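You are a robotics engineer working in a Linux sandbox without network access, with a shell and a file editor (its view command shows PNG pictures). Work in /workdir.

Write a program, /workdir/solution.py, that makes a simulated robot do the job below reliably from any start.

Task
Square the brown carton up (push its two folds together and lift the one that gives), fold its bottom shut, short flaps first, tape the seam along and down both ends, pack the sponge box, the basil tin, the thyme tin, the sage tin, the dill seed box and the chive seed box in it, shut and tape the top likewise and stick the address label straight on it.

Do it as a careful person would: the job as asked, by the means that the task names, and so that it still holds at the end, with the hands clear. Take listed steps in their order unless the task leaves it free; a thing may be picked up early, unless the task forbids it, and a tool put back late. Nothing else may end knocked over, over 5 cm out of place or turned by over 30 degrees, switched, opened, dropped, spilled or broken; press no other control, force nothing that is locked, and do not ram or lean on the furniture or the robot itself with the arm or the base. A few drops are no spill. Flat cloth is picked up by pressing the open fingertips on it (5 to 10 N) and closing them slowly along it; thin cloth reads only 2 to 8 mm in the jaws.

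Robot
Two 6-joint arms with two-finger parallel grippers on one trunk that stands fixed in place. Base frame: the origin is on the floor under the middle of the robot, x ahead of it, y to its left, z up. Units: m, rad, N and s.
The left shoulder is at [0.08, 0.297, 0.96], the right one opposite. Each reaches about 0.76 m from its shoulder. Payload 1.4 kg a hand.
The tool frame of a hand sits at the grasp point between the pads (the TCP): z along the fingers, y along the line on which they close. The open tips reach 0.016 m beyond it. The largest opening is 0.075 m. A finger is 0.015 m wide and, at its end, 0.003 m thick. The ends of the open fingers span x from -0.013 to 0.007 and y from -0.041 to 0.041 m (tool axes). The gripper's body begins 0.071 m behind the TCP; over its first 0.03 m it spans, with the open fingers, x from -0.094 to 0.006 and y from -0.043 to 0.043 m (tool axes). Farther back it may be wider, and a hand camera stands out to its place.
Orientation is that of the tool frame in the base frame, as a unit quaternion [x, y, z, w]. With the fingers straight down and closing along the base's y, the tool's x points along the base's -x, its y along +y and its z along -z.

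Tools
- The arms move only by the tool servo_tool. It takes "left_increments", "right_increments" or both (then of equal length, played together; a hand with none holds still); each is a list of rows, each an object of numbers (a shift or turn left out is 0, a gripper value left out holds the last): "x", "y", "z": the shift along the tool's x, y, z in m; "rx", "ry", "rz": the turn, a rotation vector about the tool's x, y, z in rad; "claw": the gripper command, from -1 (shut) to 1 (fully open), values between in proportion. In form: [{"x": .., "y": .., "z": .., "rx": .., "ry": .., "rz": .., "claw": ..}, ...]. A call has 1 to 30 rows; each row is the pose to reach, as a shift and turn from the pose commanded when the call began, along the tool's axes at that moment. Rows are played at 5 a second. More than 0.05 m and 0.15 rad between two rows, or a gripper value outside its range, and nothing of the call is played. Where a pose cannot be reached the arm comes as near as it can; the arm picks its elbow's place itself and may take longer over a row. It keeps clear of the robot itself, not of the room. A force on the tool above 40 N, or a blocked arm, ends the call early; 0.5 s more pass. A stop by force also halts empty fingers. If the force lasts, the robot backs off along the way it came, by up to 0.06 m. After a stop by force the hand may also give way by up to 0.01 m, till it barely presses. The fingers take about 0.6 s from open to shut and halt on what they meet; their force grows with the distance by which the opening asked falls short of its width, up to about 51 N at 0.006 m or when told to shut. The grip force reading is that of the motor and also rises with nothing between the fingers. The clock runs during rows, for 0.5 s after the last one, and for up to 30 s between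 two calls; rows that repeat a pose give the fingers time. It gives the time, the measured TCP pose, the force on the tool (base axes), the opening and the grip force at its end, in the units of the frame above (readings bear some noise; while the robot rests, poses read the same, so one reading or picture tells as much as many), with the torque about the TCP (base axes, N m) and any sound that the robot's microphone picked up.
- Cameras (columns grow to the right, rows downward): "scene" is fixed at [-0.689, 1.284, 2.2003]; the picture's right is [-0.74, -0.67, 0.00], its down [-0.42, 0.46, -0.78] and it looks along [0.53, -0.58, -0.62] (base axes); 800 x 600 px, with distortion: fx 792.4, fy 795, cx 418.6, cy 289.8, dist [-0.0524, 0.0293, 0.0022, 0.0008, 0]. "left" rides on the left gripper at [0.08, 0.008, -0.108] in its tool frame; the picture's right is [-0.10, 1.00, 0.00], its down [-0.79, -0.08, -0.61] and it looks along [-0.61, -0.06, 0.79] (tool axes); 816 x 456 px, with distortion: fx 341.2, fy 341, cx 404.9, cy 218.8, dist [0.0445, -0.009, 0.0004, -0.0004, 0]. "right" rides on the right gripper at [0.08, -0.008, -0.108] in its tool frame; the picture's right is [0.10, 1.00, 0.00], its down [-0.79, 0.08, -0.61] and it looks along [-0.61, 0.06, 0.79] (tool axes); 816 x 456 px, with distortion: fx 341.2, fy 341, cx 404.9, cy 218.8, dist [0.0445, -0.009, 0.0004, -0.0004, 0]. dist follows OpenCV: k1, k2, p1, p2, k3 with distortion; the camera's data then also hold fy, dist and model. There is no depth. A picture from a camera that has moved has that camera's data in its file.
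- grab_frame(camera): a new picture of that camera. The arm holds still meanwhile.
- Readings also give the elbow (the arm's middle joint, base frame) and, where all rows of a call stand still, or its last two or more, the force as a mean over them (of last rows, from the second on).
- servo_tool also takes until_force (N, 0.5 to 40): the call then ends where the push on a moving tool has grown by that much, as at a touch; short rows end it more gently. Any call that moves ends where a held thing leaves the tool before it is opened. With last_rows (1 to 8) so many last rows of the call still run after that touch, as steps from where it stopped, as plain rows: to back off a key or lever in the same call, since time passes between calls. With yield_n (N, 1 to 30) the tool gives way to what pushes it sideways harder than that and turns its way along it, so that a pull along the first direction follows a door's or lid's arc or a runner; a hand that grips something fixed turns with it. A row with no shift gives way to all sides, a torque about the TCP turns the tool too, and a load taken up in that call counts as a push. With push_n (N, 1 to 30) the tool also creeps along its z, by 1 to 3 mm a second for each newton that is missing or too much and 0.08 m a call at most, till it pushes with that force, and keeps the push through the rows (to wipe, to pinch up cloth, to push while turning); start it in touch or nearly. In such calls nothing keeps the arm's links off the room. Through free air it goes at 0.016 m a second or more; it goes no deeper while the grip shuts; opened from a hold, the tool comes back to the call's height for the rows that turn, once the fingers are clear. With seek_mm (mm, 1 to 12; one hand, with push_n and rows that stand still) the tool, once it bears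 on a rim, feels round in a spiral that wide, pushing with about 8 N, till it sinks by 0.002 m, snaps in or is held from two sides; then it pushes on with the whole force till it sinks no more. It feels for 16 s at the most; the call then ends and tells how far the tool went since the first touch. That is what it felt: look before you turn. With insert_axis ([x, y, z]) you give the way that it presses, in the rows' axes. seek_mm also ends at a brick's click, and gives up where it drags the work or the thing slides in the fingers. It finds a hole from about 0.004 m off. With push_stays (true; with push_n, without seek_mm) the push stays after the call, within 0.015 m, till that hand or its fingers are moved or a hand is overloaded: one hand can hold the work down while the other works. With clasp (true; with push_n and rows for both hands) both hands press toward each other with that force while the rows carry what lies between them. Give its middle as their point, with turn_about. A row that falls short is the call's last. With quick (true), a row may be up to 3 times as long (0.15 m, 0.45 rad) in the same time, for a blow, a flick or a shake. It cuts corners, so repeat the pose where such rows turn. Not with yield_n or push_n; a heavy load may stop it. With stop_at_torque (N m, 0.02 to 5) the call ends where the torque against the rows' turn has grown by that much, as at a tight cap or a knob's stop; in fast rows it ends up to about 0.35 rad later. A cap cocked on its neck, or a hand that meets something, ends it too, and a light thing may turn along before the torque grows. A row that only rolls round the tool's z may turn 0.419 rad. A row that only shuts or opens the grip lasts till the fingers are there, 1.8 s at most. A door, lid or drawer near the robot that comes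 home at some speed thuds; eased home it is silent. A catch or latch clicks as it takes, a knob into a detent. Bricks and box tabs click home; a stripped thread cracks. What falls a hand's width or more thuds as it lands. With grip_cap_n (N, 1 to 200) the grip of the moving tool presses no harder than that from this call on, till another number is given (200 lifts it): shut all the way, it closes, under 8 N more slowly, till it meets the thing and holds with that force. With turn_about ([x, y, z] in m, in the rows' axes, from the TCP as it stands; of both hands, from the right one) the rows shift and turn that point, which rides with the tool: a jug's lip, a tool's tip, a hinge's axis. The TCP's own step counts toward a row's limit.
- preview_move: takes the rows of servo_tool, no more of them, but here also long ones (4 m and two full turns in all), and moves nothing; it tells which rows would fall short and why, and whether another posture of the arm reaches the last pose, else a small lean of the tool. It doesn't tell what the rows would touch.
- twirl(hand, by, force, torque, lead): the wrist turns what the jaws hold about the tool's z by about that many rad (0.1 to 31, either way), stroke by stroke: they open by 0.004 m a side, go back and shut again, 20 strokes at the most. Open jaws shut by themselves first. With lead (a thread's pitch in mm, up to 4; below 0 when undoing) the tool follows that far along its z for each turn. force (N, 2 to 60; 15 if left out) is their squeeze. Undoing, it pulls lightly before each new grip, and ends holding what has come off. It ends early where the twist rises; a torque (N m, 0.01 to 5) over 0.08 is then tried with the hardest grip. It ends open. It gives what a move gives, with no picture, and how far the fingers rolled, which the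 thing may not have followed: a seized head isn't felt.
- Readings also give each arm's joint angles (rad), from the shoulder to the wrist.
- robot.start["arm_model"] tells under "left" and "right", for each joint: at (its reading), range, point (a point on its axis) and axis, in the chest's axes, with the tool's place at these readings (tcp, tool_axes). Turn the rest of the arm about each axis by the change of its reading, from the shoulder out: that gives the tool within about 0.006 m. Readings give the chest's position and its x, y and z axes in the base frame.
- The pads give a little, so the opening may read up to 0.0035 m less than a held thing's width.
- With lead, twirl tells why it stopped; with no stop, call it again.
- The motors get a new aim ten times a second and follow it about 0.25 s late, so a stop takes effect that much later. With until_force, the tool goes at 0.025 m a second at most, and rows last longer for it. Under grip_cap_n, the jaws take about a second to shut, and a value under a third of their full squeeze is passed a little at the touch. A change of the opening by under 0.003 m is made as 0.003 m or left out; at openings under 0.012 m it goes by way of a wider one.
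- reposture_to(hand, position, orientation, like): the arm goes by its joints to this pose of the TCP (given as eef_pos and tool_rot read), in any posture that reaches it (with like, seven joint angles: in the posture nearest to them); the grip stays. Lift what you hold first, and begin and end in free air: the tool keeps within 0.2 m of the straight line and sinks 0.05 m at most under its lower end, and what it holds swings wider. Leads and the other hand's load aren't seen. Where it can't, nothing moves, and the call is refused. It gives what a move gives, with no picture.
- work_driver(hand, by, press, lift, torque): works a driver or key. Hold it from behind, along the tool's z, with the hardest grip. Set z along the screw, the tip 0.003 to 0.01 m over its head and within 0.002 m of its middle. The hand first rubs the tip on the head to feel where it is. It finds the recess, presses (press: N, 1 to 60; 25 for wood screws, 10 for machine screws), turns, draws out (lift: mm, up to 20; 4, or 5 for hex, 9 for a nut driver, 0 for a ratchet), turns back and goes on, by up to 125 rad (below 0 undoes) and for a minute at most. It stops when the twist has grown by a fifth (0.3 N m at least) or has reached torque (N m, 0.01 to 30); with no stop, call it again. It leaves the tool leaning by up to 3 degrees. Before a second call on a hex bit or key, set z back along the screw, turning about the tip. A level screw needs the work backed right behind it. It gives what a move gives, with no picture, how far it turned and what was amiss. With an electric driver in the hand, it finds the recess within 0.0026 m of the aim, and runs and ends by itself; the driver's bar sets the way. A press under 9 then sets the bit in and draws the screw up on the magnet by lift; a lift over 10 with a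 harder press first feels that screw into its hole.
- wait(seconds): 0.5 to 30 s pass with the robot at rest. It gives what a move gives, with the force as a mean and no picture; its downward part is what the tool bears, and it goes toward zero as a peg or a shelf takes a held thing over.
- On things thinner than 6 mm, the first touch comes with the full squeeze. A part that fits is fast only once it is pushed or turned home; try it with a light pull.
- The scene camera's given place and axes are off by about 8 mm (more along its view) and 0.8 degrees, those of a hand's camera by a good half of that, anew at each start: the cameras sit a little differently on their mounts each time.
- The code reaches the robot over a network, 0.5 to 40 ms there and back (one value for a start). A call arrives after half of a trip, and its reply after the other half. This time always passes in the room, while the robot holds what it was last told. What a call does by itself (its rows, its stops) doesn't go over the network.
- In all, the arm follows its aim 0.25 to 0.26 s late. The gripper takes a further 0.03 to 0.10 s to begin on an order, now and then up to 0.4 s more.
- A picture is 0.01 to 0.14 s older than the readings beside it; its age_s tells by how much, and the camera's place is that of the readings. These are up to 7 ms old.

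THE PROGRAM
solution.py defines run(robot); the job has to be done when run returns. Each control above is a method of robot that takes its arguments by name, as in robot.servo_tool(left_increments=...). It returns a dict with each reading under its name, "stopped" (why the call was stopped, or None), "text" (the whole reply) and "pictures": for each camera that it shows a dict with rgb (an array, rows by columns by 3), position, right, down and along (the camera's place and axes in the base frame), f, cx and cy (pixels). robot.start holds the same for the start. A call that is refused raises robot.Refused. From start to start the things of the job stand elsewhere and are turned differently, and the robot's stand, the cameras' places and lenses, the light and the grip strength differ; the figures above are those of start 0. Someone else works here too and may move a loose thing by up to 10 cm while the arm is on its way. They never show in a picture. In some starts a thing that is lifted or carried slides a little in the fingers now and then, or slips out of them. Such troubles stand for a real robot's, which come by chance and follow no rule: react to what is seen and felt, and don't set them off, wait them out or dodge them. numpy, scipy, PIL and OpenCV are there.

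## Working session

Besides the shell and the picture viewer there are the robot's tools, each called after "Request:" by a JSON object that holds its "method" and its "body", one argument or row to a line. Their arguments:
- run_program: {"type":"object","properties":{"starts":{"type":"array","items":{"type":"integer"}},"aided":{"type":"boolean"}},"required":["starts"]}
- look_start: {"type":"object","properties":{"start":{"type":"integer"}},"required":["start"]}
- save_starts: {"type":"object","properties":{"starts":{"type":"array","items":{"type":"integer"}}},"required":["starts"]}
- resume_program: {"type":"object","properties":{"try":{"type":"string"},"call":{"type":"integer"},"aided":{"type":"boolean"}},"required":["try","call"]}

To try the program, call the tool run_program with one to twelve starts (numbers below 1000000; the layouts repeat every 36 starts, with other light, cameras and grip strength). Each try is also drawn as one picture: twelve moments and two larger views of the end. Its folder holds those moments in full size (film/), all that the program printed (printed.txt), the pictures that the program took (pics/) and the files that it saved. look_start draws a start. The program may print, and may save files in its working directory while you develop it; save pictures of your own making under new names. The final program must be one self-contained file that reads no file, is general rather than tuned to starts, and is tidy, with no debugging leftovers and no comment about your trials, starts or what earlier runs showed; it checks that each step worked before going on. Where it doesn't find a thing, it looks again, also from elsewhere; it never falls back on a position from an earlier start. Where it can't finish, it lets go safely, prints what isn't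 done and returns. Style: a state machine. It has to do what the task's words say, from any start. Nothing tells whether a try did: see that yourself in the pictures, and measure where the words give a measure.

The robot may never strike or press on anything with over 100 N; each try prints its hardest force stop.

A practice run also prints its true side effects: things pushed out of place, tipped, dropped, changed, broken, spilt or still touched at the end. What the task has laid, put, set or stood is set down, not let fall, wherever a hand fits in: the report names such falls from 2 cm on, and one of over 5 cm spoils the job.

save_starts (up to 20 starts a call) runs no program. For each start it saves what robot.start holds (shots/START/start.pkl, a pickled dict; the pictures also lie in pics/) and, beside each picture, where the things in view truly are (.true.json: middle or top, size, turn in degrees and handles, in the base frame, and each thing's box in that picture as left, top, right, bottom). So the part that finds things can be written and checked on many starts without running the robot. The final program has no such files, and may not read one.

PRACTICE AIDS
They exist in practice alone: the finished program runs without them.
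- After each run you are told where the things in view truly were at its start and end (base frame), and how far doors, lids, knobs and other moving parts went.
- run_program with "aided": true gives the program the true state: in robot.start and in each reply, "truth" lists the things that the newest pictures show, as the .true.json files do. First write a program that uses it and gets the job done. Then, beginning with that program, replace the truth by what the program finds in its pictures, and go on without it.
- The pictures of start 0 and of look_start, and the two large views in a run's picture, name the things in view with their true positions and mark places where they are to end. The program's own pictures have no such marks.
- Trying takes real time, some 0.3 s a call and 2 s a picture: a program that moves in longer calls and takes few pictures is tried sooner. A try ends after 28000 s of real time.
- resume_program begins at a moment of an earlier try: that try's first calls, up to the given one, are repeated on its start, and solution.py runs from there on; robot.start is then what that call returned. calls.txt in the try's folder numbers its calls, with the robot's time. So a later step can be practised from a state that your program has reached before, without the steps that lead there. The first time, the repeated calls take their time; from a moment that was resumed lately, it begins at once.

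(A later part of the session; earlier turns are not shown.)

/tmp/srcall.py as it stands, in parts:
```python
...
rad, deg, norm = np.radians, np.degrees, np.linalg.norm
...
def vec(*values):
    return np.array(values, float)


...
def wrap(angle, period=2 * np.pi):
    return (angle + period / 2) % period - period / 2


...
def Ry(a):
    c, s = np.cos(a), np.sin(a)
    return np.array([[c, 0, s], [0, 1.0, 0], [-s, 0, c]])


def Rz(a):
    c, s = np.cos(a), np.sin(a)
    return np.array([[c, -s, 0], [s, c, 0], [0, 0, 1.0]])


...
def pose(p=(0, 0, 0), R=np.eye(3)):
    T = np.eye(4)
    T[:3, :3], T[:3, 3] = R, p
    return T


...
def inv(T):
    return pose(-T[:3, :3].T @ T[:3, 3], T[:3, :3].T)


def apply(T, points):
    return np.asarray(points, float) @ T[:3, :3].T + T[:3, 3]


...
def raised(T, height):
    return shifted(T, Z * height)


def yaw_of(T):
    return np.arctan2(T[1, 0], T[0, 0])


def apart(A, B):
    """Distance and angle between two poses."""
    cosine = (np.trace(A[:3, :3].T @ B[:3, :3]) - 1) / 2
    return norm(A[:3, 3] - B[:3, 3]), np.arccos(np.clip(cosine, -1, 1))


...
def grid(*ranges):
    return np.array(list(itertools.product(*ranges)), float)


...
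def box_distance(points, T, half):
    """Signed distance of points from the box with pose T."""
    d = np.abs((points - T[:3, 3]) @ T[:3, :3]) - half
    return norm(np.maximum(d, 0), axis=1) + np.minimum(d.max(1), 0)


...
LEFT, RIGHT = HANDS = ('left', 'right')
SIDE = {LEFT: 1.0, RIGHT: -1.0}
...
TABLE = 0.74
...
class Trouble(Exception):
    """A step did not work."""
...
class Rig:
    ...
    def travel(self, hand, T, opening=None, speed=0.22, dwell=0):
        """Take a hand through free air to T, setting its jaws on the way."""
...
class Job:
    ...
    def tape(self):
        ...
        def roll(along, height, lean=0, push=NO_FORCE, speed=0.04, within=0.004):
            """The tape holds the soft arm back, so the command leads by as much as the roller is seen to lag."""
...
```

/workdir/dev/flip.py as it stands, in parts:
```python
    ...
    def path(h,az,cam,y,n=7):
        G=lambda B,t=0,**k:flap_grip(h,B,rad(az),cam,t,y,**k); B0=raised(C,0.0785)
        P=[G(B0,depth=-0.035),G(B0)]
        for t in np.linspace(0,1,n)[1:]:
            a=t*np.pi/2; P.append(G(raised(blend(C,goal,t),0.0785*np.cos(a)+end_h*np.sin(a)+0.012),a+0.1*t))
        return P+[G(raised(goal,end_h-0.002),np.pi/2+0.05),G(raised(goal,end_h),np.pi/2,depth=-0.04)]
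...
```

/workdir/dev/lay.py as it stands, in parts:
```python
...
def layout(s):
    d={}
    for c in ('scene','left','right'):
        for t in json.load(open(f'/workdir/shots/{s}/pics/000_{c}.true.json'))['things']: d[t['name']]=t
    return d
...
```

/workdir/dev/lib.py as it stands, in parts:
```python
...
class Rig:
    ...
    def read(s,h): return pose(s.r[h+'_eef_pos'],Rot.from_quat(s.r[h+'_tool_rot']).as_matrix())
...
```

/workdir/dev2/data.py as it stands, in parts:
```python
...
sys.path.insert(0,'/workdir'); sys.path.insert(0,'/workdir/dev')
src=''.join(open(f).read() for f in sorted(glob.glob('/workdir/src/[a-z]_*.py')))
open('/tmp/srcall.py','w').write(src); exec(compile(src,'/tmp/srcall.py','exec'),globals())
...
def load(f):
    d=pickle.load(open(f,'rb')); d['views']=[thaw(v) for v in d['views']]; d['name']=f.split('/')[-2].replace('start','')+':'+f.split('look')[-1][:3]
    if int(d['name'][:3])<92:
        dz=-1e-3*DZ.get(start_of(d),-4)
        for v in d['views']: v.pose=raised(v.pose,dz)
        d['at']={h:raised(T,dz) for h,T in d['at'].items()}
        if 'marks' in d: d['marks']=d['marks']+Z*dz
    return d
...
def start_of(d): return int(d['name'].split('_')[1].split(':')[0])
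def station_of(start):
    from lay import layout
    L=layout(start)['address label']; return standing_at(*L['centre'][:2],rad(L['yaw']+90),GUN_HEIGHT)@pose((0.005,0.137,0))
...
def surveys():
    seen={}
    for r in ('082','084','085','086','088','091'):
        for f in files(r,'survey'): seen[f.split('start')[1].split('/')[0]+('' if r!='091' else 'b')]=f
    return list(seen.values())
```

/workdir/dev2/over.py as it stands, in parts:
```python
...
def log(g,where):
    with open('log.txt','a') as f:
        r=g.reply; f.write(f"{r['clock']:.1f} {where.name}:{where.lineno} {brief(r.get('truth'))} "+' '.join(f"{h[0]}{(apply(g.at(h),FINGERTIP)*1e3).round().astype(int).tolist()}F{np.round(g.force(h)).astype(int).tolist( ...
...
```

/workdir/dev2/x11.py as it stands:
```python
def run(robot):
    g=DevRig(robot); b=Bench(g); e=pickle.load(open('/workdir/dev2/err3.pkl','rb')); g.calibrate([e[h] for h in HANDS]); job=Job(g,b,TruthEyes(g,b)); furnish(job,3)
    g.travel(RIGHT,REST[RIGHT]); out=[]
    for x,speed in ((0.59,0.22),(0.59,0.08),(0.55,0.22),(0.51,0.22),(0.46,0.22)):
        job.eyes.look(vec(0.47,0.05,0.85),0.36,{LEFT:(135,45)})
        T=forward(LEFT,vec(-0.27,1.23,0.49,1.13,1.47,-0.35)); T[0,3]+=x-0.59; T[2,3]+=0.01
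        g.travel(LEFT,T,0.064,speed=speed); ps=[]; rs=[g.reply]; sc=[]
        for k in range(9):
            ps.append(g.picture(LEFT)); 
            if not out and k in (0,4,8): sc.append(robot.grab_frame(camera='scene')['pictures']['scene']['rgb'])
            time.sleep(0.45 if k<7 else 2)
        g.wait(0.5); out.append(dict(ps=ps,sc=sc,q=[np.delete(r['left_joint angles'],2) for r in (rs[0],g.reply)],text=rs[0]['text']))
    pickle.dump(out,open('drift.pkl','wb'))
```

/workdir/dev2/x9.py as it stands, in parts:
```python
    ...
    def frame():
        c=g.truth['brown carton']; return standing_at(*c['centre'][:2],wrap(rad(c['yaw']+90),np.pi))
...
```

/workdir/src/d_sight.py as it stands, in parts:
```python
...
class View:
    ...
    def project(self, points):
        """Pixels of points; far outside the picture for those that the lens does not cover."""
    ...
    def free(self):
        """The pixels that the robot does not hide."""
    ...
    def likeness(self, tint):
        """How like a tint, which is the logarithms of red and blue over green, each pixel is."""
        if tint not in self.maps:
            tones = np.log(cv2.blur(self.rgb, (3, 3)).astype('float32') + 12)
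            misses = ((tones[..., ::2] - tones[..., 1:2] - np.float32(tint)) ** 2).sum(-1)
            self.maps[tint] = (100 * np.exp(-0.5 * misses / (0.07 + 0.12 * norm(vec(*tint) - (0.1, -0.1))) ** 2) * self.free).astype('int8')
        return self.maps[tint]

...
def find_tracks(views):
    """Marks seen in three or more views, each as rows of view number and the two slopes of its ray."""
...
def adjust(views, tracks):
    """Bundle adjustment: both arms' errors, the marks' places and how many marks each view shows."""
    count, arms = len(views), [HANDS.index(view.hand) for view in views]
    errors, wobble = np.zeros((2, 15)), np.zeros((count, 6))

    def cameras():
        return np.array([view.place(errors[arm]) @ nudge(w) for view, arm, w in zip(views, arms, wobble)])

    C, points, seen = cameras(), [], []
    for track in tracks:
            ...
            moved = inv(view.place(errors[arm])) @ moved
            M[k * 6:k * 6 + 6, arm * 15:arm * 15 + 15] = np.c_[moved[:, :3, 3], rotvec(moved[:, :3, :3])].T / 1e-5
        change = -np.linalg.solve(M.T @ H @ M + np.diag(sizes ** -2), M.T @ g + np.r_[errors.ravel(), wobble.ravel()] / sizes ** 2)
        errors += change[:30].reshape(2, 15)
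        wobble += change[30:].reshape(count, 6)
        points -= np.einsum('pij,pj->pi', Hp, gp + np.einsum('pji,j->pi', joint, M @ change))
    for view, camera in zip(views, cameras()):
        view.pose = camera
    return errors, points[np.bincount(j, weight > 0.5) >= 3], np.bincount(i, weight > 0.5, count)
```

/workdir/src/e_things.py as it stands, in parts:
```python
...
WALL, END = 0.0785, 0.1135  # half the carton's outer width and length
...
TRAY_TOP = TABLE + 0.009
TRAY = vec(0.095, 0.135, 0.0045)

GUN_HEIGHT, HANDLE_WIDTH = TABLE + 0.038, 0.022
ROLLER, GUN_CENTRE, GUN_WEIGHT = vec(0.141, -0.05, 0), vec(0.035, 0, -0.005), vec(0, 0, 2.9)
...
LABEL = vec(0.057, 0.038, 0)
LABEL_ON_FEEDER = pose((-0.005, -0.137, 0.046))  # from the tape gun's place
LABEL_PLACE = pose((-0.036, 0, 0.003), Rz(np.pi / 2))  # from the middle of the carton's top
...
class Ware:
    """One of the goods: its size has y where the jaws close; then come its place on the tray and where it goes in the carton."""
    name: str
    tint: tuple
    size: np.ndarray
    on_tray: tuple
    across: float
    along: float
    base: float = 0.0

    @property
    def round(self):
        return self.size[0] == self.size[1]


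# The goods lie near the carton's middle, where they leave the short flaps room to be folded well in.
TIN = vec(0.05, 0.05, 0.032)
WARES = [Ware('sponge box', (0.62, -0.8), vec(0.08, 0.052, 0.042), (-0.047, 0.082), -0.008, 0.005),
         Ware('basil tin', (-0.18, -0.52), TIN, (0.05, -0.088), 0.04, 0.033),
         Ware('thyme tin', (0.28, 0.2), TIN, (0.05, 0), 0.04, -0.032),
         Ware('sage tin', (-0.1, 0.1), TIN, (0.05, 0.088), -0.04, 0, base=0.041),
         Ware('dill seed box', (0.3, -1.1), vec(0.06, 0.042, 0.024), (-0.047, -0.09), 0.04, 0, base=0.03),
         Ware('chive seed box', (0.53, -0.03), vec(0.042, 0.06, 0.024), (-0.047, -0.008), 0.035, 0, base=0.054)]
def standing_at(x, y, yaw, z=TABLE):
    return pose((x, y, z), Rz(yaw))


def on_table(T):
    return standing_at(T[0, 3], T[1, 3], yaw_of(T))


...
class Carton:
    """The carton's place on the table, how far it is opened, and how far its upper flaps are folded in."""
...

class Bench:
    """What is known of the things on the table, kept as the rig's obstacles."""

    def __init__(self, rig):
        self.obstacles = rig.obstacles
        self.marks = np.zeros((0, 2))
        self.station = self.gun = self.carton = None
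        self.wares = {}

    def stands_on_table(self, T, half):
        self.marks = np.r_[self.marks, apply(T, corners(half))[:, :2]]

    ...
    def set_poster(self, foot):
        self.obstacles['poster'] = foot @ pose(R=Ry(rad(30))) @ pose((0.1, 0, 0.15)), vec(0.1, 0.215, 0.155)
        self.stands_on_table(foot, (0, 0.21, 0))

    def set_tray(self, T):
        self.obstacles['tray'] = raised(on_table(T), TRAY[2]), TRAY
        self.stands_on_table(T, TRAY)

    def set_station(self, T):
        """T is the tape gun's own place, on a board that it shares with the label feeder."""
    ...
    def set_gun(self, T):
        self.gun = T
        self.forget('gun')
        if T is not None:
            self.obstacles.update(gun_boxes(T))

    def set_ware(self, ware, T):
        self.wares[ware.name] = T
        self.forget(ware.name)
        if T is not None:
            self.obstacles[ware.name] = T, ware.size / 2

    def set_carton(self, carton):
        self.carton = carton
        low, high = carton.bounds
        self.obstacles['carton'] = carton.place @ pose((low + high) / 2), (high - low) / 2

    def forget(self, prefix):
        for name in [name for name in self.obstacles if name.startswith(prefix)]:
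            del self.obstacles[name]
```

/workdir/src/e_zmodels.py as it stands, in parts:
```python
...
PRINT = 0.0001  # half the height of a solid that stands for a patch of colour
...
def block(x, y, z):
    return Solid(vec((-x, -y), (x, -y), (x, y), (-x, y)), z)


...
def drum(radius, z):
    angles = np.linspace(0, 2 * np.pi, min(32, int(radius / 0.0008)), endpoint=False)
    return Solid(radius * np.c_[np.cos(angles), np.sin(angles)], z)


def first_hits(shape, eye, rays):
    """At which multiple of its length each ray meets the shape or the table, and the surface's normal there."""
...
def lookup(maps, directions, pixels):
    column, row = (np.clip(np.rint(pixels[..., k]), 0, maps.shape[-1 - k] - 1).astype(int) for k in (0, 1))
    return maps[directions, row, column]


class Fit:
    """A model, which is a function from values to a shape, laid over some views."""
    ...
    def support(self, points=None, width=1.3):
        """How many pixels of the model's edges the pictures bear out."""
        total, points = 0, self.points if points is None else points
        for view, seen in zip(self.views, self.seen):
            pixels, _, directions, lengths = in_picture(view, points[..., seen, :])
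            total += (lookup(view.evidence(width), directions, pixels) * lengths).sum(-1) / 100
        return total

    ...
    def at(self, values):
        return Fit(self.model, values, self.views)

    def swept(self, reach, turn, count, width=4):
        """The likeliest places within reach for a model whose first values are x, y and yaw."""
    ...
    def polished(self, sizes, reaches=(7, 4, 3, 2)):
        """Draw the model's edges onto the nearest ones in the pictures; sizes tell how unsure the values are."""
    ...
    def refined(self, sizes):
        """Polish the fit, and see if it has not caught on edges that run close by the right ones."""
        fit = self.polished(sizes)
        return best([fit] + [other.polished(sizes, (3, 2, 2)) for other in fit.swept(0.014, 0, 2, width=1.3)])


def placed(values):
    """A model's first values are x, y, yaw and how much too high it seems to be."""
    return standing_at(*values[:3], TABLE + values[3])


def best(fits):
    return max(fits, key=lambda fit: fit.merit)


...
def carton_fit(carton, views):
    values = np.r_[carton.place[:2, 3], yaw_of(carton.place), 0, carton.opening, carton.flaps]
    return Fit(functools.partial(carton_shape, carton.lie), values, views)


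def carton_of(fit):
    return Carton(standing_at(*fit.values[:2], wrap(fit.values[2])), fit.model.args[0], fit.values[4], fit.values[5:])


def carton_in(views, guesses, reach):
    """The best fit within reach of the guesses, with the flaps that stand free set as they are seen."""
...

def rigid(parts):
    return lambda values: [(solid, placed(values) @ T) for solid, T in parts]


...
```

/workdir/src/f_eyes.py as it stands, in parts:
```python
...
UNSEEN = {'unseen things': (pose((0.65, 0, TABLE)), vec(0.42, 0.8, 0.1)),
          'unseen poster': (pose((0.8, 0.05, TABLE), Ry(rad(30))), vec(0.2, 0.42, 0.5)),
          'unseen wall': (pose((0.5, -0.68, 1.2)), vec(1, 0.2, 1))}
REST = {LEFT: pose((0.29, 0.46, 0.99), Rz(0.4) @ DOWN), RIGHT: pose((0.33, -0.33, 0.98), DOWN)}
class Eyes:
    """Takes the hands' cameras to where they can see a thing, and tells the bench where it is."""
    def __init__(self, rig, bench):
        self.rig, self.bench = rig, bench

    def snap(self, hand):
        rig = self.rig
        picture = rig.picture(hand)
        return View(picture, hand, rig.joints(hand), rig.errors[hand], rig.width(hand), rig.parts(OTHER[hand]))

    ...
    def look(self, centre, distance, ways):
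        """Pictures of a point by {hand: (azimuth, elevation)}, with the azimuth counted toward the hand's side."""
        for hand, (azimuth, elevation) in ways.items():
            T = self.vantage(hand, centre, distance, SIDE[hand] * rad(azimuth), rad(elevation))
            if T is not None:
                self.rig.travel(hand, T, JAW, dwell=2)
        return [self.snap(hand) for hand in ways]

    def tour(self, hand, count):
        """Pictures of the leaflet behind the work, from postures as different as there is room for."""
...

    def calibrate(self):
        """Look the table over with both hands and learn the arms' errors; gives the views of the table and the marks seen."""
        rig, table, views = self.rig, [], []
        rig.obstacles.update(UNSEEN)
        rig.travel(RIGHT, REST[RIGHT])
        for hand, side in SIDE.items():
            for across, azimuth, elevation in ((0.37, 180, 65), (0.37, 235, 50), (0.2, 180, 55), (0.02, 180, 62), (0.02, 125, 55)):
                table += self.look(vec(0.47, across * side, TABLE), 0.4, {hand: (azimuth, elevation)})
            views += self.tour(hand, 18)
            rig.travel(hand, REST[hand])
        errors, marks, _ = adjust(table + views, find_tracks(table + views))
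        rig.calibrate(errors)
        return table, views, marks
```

```bash
cd /workdir; cp -r src /tmp/src_ctx15; cat dev2/ed.py; cat > /tmp/p1.py <<'EOF'
import sys; sys.path.insert(0,'/workdir/dev2')
from ed import *
def app(f,t): open('/workdir/src/'+f,'a').write(t)
def rep(f,a,b):
    p='/workdir/src/'+f; s=open(p).read(); assert s.count(a)==1,(f,a,s.count(a)); open(p,'w').write(s.replace(a,b))
def cut(f,a):
    p='/workdir/src/'+f; s=open(p).read(); assert s.count(a)==1,(f,a); open(p,'w').write(s[:s.index(a)])
cut('e_zmodels.py','def rigid(parts):')
app('e_zmodels.py','''def rigid(parts, base=0.0):
    return lambda values: [(solid, raised(placed(values), base) @ T) for solid, T in parts]


def fitted(model, views, starts, reach, turn, sizes=(0.005, 0.005, 0.05, 0.002)):
    """The best fit of a rigid model near some starts, each of them x, y and yaw."""
    return best(fit.polished(sizes) for start in starts for fit in Fit(model, (*start, 0), views).swept(reach, turn, 3))


def spotted(views, spots, middle, reach, yaws=(0,), count=1):
    """The likeliest x, y and yaw near a middle for a thing that has spots, each given as its tint and its place over the table."""
    cell = 0.004
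    steps = np.arange(-1, 1, cell / (reach + 0.13)) * (reach + 0.13)
    cells, scores = grid(steps + middle[0], steps + middle[1], [TABLE]), 0
    for tint, place in spots:
        pixels = [view.project(cells + Z * place[2]) for view in views]
        votes = sum(lookup(view.likeness(tint)[None], 0, at) / 100 for view, at in zip(views, pixels))
        sights = sum(lookup(view.free[None], 0, at) for view, at in zip(views, pixels))
        votes = np.sqrt(cv2.GaussianBlur((votes / (sights + 0.3)).reshape(len(steps), -1), (0, 0), 0.014 / cell))
        scores += np.array([np.roll(votes, -np.rint(Rz(yaw) @ place / cell).astype(int)[:2], (0, 1)) for yaw in yaws])
    scores *= np.hypot(*np.meshgrid(steps, steps)) < reach
    peaks = np.argwhere(scores == maximum_filter(scores, 7))
    peaks = peaks[np.argsort(-scores[tuple(peaks.T)])[:count]]
    return [vec(middle[0] + steps[i], middle[1] + steps[j], yaws[k]) for k, i, j in peaks if scores[k, i, j] > 0.2 * len(spots)]


GREEN = (-0.41, -0.41)
GUN_PARTS = [(drum(0.0545, 0.024), pose((0.034, 0.0095, 0))), (drum(0.038, PRINT), pose((0.034, 0.0095, 0.024))),
             (block(0.063, 0.0105, 0.0135), pose((-0.0925, -0.017, 0.002))), (drum(0.011, 0.024), pose(ROLLER))]
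GUN_SPOTS = [(GREEN, vec(0.034, 0.0105, 0.06)), (GREEN, vec(-0.05, -0.017, 0.045)), (GREEN, vec(-0.11, -0.017, 0.045))]
SHEET = block(*LABEL[:2], PRINT)


def gun_in(views, guess, reach, height=0.002):
    yaw = yaw_of(guess)
    starts = [(*guess[:2, 3], yaw), *spotted(views, GUN_SPOTS, guess[:2, 3], reach, yaw + rad(range(-60, 61, 10)), 2)]
    return fitted(rigid(GUN_PARTS, GUN_HEIGHT - TABLE), views, starts, 0.025, 0.2, (0.005, 0.005, 0.05, height))


def held_in(views, model, starts, sizes):
    """The best fit of a thing in the hand, from the likeliest of some values."""
    fits = sorted((Fit(model, values, views) for values in starts), key=lambda fit: -fit.support(width=4))
    return best(fit.polished(sizes, (10, 7, 4, 3, 2)) for fit in fits[:5])


def poster_in(views, marks):
    """The leaflet leans back, and bears most of the marks that stand high over the table."""
    marks = marks[(marks[:, 2] > TABLE + 0.06) & (marks[:, 0] > 0.5)] - TABLE * Z

    def on_plane(yaw):
        local = marks @ Rz(yaw) @ Ry(POSTER_LEAN)
        return local[np.abs(local[:, 0] - np.sort(local[:, 0])[len(local) // 2]) < 0.004]

    if len(marks) < 20:
        raise Trouble('too little was seen of the leaflet')
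    yaw = max(rad(range(-40, 41)), key=lambda yaw: len(on_plane(yaw)))
    local = on_plane(yaw)
    foot = Rz(yaw) @ (local[:, 0].mean() / np.cos(POSTER_LEAN), np.percentile(local[:, 1], (2, 98)).mean(), 0)
    model = rigid([(block(0.001, 0.21, 0.15), pose(R=Ry(POSTER_LEAN)) @ pose(Z * 0.15))])
    return fitted(model, views, [(*foot[:2], yaw)], 0.04, 0.03)


def tray_in(views, middle, reach):
    spots = [(ware.tint, vec(*ware.on_tray, 0.009 + 0.25 * ware.size[2])) for ware in WARES]
    starts = spotted(views, spots, middle, reach, rad(range(-180, 180, 5)))
    if not starts:
        raise Trouble('the goods are not to be seen')
    return fitted(rigid([(block(*TRAY), pose(Z * TRAY[2]))]), views, starts, 0.025, 0.15)


def ware_parts(ware):
    """A ware and the print on its top."""
    middle, top = (pose(Z * ware.size[2] * part) for part in (0.5, 1))
    if ware.round:
        return [(drum(*ware.size[1:] / 2), middle), (drum(0.0178, PRINT), top), (drum(0.0217, PRINT), top)]
    short, long = np.sort(ware.size[:2] / 2)
    return [(block(*ware.size / 2), middle),
            (block(0.885 * long, 0.62 * short, PRINT), top @ pose(R=Rz(np.pi / 2 * ware.size[:2].argmax())) @ pose(Y * 0.24 * short))]


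def ware_in(views, ware, near, reach, tray):
    """The best fit of a ware, on the tray or off it, or None if nothing has its colour."""
    fits, sizes = [], (0.005, 0.005, 0.1, 0.002)
    for x, y, _ in spotted(views, [(ware.tint, Z * (0.009 + 0.7 * ware.size[2]))], near, reach, count=2):
        for base in {0.009 * (box_distance(vec((x, y, TRAY_TOP)), tray, TRAY)[0] < rim) for rim in (0.0001, 0.02)}:
            for yaw in [0] if ware.round else rad(range(0, 360, 45)):
                fits += Fit(rigid(ware_parts(ware), base), (x, y, yaw, 0), views).swept(0.03, 0 if ware.round else 0.45, 3)
    fits = sorted((fit.polished(sizes) for fit in fits), key=lambda fit: -fit.merit)
    return best(fit.refined(sizes) for fit in fits[:6]) if fits else None


def warmth(fit, points, normal):
    """How much more red than blue each view shows at points on a face of the shape; nan where they are hidden."""
    shape, found = fit.model(fit.values), []
    for view in fit.views:
        eye, pixels = view.pose[:3, 3], view.project(points)
        rays = points - eye
        seen = lookup(view.free[None], 0, pixels) & (first_hits(shape, eye, rays)[0] > 0.97) & (-rays @ normal > 0.3 * norm(rays, axis=1))
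        red, blue = np.log(lookup(np.moveaxis(cv2.blur(view.rgb, (3, 3)), 2, 0), [[0], [2]], pixels) + 5.0)
        found.append(np.where(seen, red - blue, np.nan))
    return np.array(found)
''')
rep('e_things.py',"TRAY = vec(0.095, 0.135, 0.0045)\n","TRAY = vec(0.095, 0.135, 0.0045)\nPOSTER_LEAN = rad(30)\n")
rep('e_things.py',"foot @ pose(R=Ry(rad(30)))","foot @ pose(R=Ry(POSTER_LEAN))")
rep('e_things.py',"""        self.station = self.gun = self.carton = None
        self.wares = {}
""","""        self.station = self.gun = self.tray = self.carton = None
        self.cartons, self.wares = (), {}
""")
rep('e_things.py',"""        self.obstacles['tray'] = raised(on_table(T), TRAY[2]), TRAY
        self.stands_on_table(T, TRAY)
""","""        self.tray = raised(T, TRAY[2])
        self.obstacles['tray'] = self.tray, TRAY
        self.stands_on_table(T, TRAY)
        for ware in WARES:
            self.set_ware(ware, self.tray @ pose((*ware.on_tray, TRAY[2] + ware.size[2] / 2)))
""")
rep('e_things.py',"""    def set_carton(self, carton):
        self.carton = carton
        low, high = carton.bounds
        self.obstacles['carton'] = carton.place @ pose((low + high) / 2), (high - low) / 2
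""","""    def set_carton(self, *cartons):
        \"\"\"The first is how the carton should be, any others are how it may be.\"\"\"
        self.carton, self.cartons = cartons[0], cartons
        self.forget('carton')
        self.obstacles.update({f'carton {k}': carton.box for k, carton in enumerate(cartons)})
""")
rep('e_things.py',"""

class Bench:""","""
    @property
    def box(self):
        low, high = self.bounds
        return self.place @ pose((low + high) / 2), (high - low) / 2


class Bench:""")
rep('e_things.py',"""def on_table(T):
    return standing_at(T[0, 3], T[1, 3], yaw_of(T))
""","""def under(T, z):
    \"\"\"Where a thing comes to stand if it drops from T.\"\"\"
    return standing_at(T[0, 3], T[1, 3], yaw_of(T), z)
""")
rep('e_things.py',"""        self.obstacles = rig.obstacles
        self.marks = np.zeros((0, 2))""","""        self.obstacles = rig.obstacles
        self.marks = np.zeros((0, 2))""")
cut('f_eyes.py','    def calibrate(self):')
app('f_eyes.py','''    def calibrate(self, aside):
        """Look the table over with both hands and learn the arms' errors; gives the views of the table and the marks seen."""
        rig, table, views = self.rig, [], []
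        rig.obstacles.update(UNSEEN)
        rig.travel(RIGHT, REST[RIGHT])
        for hand, side in SIDE.items():
            for across, azimuth, elevation in ((0.37, 180, 65), (0.37, 235, 50), (0.2, 180, 55), (0.02, 180, 62), (0.02, 125, 55)):
                table += self.look(vec(0.47, across * side, TABLE), 0.4, {hand: (azimuth + aside, elevation)})
            views += self.tour(hand, 18)
            rig.travel(hand, REST[hand])
        errors, marks = adjust(table + views, find_tracks(table + views))
        rig.calibrate(errors)
        return table, marks

    def survey(self, aside):
        self.furnish(*self.calibrate(aside))
        self.bench.forget('unseen')

    def furnish(self, views, marks):
        """Find the things on the table, and correct the arms' height by how high they seem to lie."""
        rig, bench = self.rig, self.bench
        sweep = carton_fit(Carton(standing_at(0.46, 0.07, 0)), views).swept(0.2, 0.6, 6)
        flat = best(fit.polished([0.01, 0.01, 0.05, 0.01] + [1e-6] * 5) for fit in sweep)
        gun = gun_in(views[3:9], standing_at(0.48, -0.3, 0), 0.25, height=0.01)
        if min(flat.share, gun.share + 0.05) < 0.35:
            raise Trouble('the carton or the tape gun is not to be seen')
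        lift = -(2 * flat.values[3] + gun.values[3]) / 3
        rig.calibrate([rig.errors[hand] + lift * np.eye(15)[8] for hand in HANDS])
        for view in views:
            view.pose = raised(view.pose, lift)
        poster, tray = poster_in(views, marks + Z * lift), tray_in(views, (0.48, 0.37), 0.25)
        bench.set_poster(standing_at(*poster.values[:3]))
        bench.set_tray(standing_at(*tray.values[:3]))
        bench.set_station(standing_at(*gun.values[:3], GUN_HEIGHT))
        bench.set_gun(bench.station)
        bench.set_carton(carton_of(flat))
        bench.stands_on_table(*bench.carton.box)

    def find_carton(self, azimuth=135, elevation=45):
        """Look at the carton from both sides, and again from farther off if it is not where it should be."""
        bench = self.bench
        for farther, turn, rise in ((0, 0, 0), (0.03, 20, 12), (0.08, -15, 8), (0.12, 35, 20)):
            guess, (middle, half) = bench.carton, bench.carton.box
            ways = {hand: (azimuth + turn + side * deg(yaw_of(middle)) / 2, elevation + rise) for hand, side in SIDE.items()}
            views = self.look(middle[:3, 3], max(0.36, 0.3 + 0.8 * half[2]) + farther, ways)
            for reach in 0.04, 0.13 + farther:
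                self.sight = carton_in(views, bench.cartons, reach)
                if self.sight.share > 0.33:
                    bench.set_carton(carton_of(self.sight))
                    if apart(bench.carton.place, guess.place)[0] < 0.06:
                        return bench.carton
                    break
        raise Trouble('the carton is not to be seen')

    def confirm_carton(self, hands):
        """Someone may have moved the carton while the hands were on their way."""
        carton, sizes = self.bench.carton, [0.004, 0.004, 0.02, 0.002, 0.02] + [0.03] * 4
        guess = carton_fit(carton, [self.snap(hand) for hand in hands])
        here = guess.polished(sizes)
        if here.share < 0.25:
            there = best(fit.polished(sizes) for fit in guess.swept(0.11, 0.35, 4, width=7))
            moved = carton_of(there)
            if there.share > max(0.25, here.share + 0.1) and there.merit > here.merit + 100 and apart(moved.place, carton.place)[0] > 0.012:
                self.bench.set_carton(moved, carton)
                raise Trouble('the carton has been moved')

    def contrast(self, points, normal, offsets):
        """How much warmer in colour the carton was last seen at some points than beside them; all is in its crease's frame."""
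        B = raised(carton_of(self.sight).crease, self.sight.values[3])
        here, *beside = (warmth(self.sight, apply(B, points + offset), B[:3, :3] @ normal) for offset in (0, *offsets))
        return here - np.fmin.reduce(beside)

    def bare_ends(self):
        """How many of the carton's ends are seen to lack tape."""
        self.find_carton(azimuth=105, elevation=30)
        ends = [self.contrast(grid([0.007], [side * END], (-0.012, -0.02, -0.028)), Y * side, (-0.057 * X, 0.043 * X)) for side in (-1, 1)]
        return sum(np.fmax.reduce(end).mean() < 0.1 for end in ends)

    def sees_label_on_carton(self):
        spots = apply(LABEL_PLACE, grid((-0.04, -0.02, 0, 0.02, 0.04), (0, 0.02), [0]))
        return (np.fmin.reduce(self.contrast(spots, Z, [spots * (-2, 0, 0)])) < -0.2).sum() >= 4

    def search(self, hand, place):
        """Pictures in which to look for a thing, and how far from its place: from where the hand is, then from farther and farther."""
        yield [self.snap(hand)], 0.13
        for distance, azimuth in ((0.26, 180), (0.32, 130), (0.38, 220)):
            yield self.look(place[:3, 3], distance, {hand: (azimuth, 65)}), 0.6 * distance

    def find_gun(self):
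        for views, reach in self.search(RIGHT, self.bench.gun):
            fit = gun_in(views, self.bench.gun, reach)
            if fit.share > 0.4:
                self.bench.set_gun(standing_at(*fit.values[:3], GUN_HEIGHT))
                return self.bench.gun
        raise Trouble('the tape gun is not to be seen')

    def find_hold(self, hold):
        """How the gun sits in the right hand, where it may have slid."""
        G, slides = self.rig.at(RIGHT) @ inv(hold), np.arange(-0.016, 0.009, 0.006)

        def slid(values):
            return pose((values[0], values[3], values[1]), Ry(values[2]))

        fit = held_in([self.snap(hand) for hand in HANDS], lambda values: [(solid, G @ slid(values) @ T) for solid, T in GUN_PARTS],
                      grid(slides, slides, [0], [0]), (0.005, 0.005, 0.03, 0.001))
        return inv(slid(fit.values * (1, 1, 1, 0) - (0.003, 0.002, 0, 0))) @ hold if fit.share > 0.4 else hold

    def spot_ware(self, ware, views, reach):
        """Whether these views show a ware; of the yaws that it looks alike in, it keeps the nearest to its last one."""
        last = self.bench.wares[ware.name]
        fit = ware_in(views, ware, last[:2, 3], reach, self.bench.tray)
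        if fit is None or fit.share < 0.33:
            return False
        middle = fit.model(fit.values * (1, 1, 1, 0))[0][1]
        turn = 0 if ware.round else wrap(yaw_of(middle) - yaw_of(last), np.pi)
        self.bench.set_ware(ware, pose(middle[:3, 3], Rz(yaw_of(last) + turn)))
        return True

    def find_wares(self, wares):
        views = [view for azimuth in (150, 210) for view in self.look(self.bench.tray[:3, 3], 0.27, {LEFT: (azimuth, 70)})]
        for ware in wares:
            self.spot_ware(ware, views, 0.13)

    def find_ware(self, ware):
        if any(self.spot_ware(ware, *found) for found in self.search(LEFT, self.bench.wares[ware.name])):
            return self.bench.wares[ware.name]
        raise Trouble(f'the {ware.name} is not to be seen')

    def find_label(self):
        guess = self.bench.station @ LABEL_ON_FEEDER
        for azimuth, elevation in ((190, 60), (215, 70), (170, 75)):
            views = self.look(guess[:3, 3], 0.22, {RIGHT: (azimuth, elevation)})
            fit = fitted(rigid([(SHEET, pose())], guess[2, 3] - TABLE), views, [(*guess[:2, 3], yaw_of(guess))], 0.04, 0.2)
            if fit.share > 0.5:
                return standing_at(*fit.values[:3], guess[2, 3])
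        raise Trouble('the label is not to be seen')

    def find_hanging_label(self, B):
        """How to shift the crease's frame so that the label, hanging over the carton, comes down in its place."""
        end = raised(LABEL_PLACE, 0.035) @ pose(X * LABEL[0])

        def model(values):
            return [(SHEET, B @ end @ pose((*values[:2], values[3]), Ry(values[4]) @ Rz(values[2])) @ pose(-X * LABEL[0]))]

        starts = grid((-0.012, 0, 0.012), np.linspace(-0.016, 0.016, 5), (-0.15, 0, 0.15), (-0.01, 0, 0.01), [rad(52)])
        fit = held_in([self.snap(LEFT)], model, starts, (0.005, 0.005, 0.05, 0.005, 0.05))
        if fit.share < 0.38:
            raise Trouble('the hand missed the label')
        return end @ inv(standing_at(*fit.values[:3], 0)) @ inv(end)
''')
rep('f_eyes.py',"""        self.rig, self.bench = rig, bench
""","""        self.rig, self.bench = rig, bench
        self.sight = None
""")
rep('f_eyes.py',"pose((0.8, 0.05, TABLE), Ry(rad(30)))","pose((0.8, 0.05, TABLE), Ry(POSTER_LEAN))")
rep('d_sight.py',"""both arms' errors, the marks' places and how many marks each view shows.""","""both arms' errors and the marks' places.""")
rep('d_sight.py',""", np.bincount(i, weight > 0.5, count)""","")
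open('/workdir/src/f_eyes.py','a').write('\n\n')
open('/workdir/src/e_zmodels.py','a').write('\n\n')
EOF
python3 /tmp/p1.py
cat > /tmp/t11.py <<'EOF'
from data import *
from lay import layout
class R:
    def __init__(s): s.obstacles={}; s.errors={h:np.zeros(15) for h in HANDS}
    def calibrate(s,e): s.errors=dict(zip(HANDS,e))
P=pickle.load(open('/workdir/dev/posters.pkl','rb'))
for f in surveys()[int(sys.argv[1])::2]:
    d=load(f); k=start_of(d); r=R(); b=Bench(r); e=Eyes(r,b); t0=time.process_time(); L=layout(k)
    try: e.furnish(d['views'][:10],d['marks'])
    except Trouble as t: print(d['name'],t); continue
    err=lambda A,B:np.r_[(inv(A)@B)[:2,3]*1e3,deg(yaw_of(inv(A)@B))].round(1)
    c=L.get('brown carton'); foot=b.obstacles['poster'][0]@inv(pose(R=Ry(rad(30)))@pose((0.1,0,0.15)))
    print(d['name'],'lift %.1f'%(r.errors[LEFT][8]*1e3),'carton',c and err(standing_at(*c['centre'][:2],rad(c['yaw']+90)),b.carton.place),'gun',err(station_of(k),b.station),'poster',err(standing_at(*P[k]),foot),'wares',[round(norm(b.wares[w.name][:2,3]-L[w.name]['centre'][:2])*1e3) for w in WARES if w.name in L],'t %.0f'%(time.process_time()-t0),flush=True)
EOF
(dev2/py /tmp/t11.py 0 > /tmp/o0 2>&1 &) ; sleep 2; dev2/py /tmp/t11.py 1; sleep 5; cat /tmp/o0
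```

```text
def sub(f,a,b):
    f='/workdir/'+f; s=open(f).read(); assert s.count(a)==1,(f,a,s.count(a)); open(f,'w').write(s.replace(a,b))
def between(f,a,z,b):
    f='/workdir/'+f; s=open(f).read(); assert s.count(a)==1,(f,a,s.count(a)); i=s.index(a); j=s.index(z,i+1) if z else len(s); open(f,'w').write(s[:i]+b+s[j:])
086_2:001 lift 0.6 carton [-3.6  1.4 -0.4] gun [-3.  -0.7  0. ] poster [-43.2  27.8   2.6] wares [3, 1, 3, 3, 2, 2] t 27
086_5:001 lift 0.3 carton None gun [ 0.5 -1.1  0.3] poster [11.4 -8.   0.2] wares [2, 2, 2, 2, 3, 2] t 22
088_16:001 lift -0.2 carton [-4.3  1.3 -0.4] gun [-2.3 -2.7 -0.7] poster [-28.2  19.6  -0.6] wares [3, 3, 2, 2, 4, 3] t 23
088_19:001 lift 0.6 carton [-3.9 -0.7 -0. ] gun [-1.2 -1.6  0.4] poster [ -2.4 -21.2   0.7] wares [4, 4, 3, 4, 4, 4] t 21
091_18:001 lift -1.3 carton [-4.6 -0.7  0.1] gun [-2.1 -0.8 -0.6] poster [-10.5  -0.4  -1.5] wares [0, 3, 2, 2, 3, 1] t 22
091_3:001 lift 0.5 carton [-3.5 -0.5  0.1] gun [-3.  -1.6  0.2] poster [-12.6  -4.9   0.6] wares [2, 1, 2, 2, 1, 3] t 24
082_0:001 lift -0.2 carton [-4.7 -1.5  0.3] gun [-1.8 -1.7 -0.2] poster [  6.5 -16.5   7.9] wares [2, 3, 4, 3, 3, 2] t 25
088_3:001 lift 0.8 carton [-3.7 -0.2  0.1] gun [-3.4 -1.1  0. ] poster [-13.1  -4.5   0.6] wares [3, 2, 2, 3, 2, 3] t 22
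086_7:001 lift 1.0 carton [-2.9 -0.7  0.5] gun [ 2.9 -0.6 -0. ] poster [ 8.8 18.9  0.9] wares [5, 5, 5, 5, 5, 5] t 21
088_18:001 lift -1.2 carton [-4.7 -0.6  0.1] gun [-1.9 -0.6 -0.5] poster [-9.4 -0.9 -1. ] wares [0, 3, 2, 2, 3, 2] t 23
091_16:001 lift 0.1 carton [-4.2  1.5 -0.5] gun [-2.  -2.9 -0.8] poster [-27.8  19.8  -0.5] wares [3, 2, 2, 2, 3, 3] t 22
091_19:001 lift 0.5 carton [-4.  -0.5  0. ] gun [-1.2 -1.   0.2] poster [ -2.6 -21.4   0.7] wares [4, 4, 3, 4, 4, 4] t 22
```

```bash
cd /workdir; cat dev2/x12.py; cat runs/097_start18/log.txt | cut -c1-30,200-400 | head -20; cat dev2/fk.sh; cat dev2/lg.sh
```

```text
def run(robot):
    job=begin(robot,which(robot)); g=job.rig; e=job.eyes; e.round_carton=lambda c:[]; g.pic('scene'); B=e.find_carton().crease
    job.hold=e.find_hold(TAPING_HOLD); g.loads[RIGHT]=carried(inv(job.hold),GUN_SHAPE)
    def gun(along,height,lean=0,push=NO_FORCE,yaw=0):
        G=on_seam(along,height,lean); p=apply(G,ROLLER); G=pose(p,Rz(rad(yaw)))@pose(-p)@G
        return {RIGHT:bearing(B@G,job.hold,B[:3,:3]@push)}
    def tell(tag):
        c=g.truth['brown carton']; print(tag,rolling(g),'front',(apply(inv(B),c['centre'])*1e3).round()[:2],end=' | ')
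    g.keep=True
    for y,z in ((0.14,-0.01),(0.15,-0.01),(0.15,-0.025),(0.14,-0.03),(0.133,-0.03)): g.move(gun(y,z,52),speed=0.04,dwell=2); tell((y,z)); g.pic('left')
    print()
    for z in (-0.03,-0.06): g.move(gun(0.125,z,52,-5.5*Y),speed=0.03,dwell=2); tell(z); g.pic('left')
    for lean in (40,33): g.move(gun(0.125,-0.06,lean,-5.5*Y),speed=0.04,turn=0.25,dwell=2); tell(lean); g.pic('left')
    g.move(gun(0.135,-0.06,36),speed=0.05,dwell=1); g.pic('left'); g.move(gun(0.155,-0.04,40),speed=0.05); g.pic('left'); g.move(gun(0.16,0.035,45),speed=0.05); g.pic('left')
557.7 run:2196 bB90 bW93 fB90 [0, -4, -5]w22 R[-1, 141, -14]L52f[-3, -3, -5]
559.1 run:2196 bB90 bW93 fB90 ]F[0, -4, -4]w22 R[-2, 150, -13]L52f[-3, -3, -4]
560.5 run:2196 bB90 bW93 fB90 F[0, 0, -1]w22 R[0, 151, -27]L52f[0, 1, -1]
561.8 run:2196 bB90 bW93 fB90 F[-1, 4, -6]w22 R[-2, 141, -33]L52f[2, 3, -6]
563.0 run:2196 bB90 bW93 fB90 F[-1, 4, -4]w22 R[-2, 133, -34]L52f[2, 3, -4]
564.9 run:2198 bB90 bW93 fB90 [-5, 8, -3]w22 R[-2, 125, -31]L51f[2, 9, -3]
567.1 run:2198 bB90 bW93 fB90 [-6, 5, 0]w22 R[-1, 125, -61]L51f[0, 7, 0]
569.2 run:2199 bB90 bW93 fB90 , 5, -6]w22 R[-1, 123, -59]L40f[0, 7, -6]
570.8 run:2199 bB90 bW93 fB90 ]F[-4, 8, -3]w22 R[0, 123, -57]L33f[3, 9, -3]
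572.5 run:2200 bB90 bW92 fB90 [0, -4, -4]w22 R[-4, 138, -66]L35f[-3, -2, -4]
573.9 run:2200 bB90 bW92 fB90 F[0, -4, -3]w22 R[-1, 159, -44]L39f[-3, -3, -3]
575.9 run:2200 bB90 bW92 fB90 F[1, 0, -7]w22 R[1, 164, 29]L44f[0, -1, -7]
#!/bin/bash
cd /workdir; export OMP_NUM_THREADS=1 OPENBLAS_NUM_THREADS=1; mkdir -p /tmp/fk
echo "$@" | tr ' ' '\n' | xargs -P2 -I{} sh -c 'python dev/fake.py {} 0 > /tmp/fk/{}.txt 2>&1'
for k in "$@"; do echo -n "== $k $(grep -o "DONE[0-9]* [0-9]*" /tmp/fk/$k.txt | tail -1) "; sed "s,[A-Z_]*[0-9]\+ [0-9]\+; ,,g" /tmp/fk/$k.txt | grep -v "^ at\|MARK\|^clock\|^calib\|'feeder'.*label" | awk '{c[$0]++; if(c[$0]==1) print}' | head -8 | tr '\n' ';' | cut -c1-420; echo; done | grep -v '^$'
#!/bin/bash
# dev2/lg.sh RUNDIRPREFIX [from] [to] : compact log
cat /workdir/runs/$1*/log.txt | awk -v a=${2:-0} -v b=${3:-1e9} '$1>=a && $1<=b' | sed 's/|label \[[^]]*\] -\?[0-9]* [0-9]* //; s/ [a-z][BT]-\?[01]\b//g; s/, /,/g; s/|carton /|c/; s/|gun /|g/' | cut -c1-300
```

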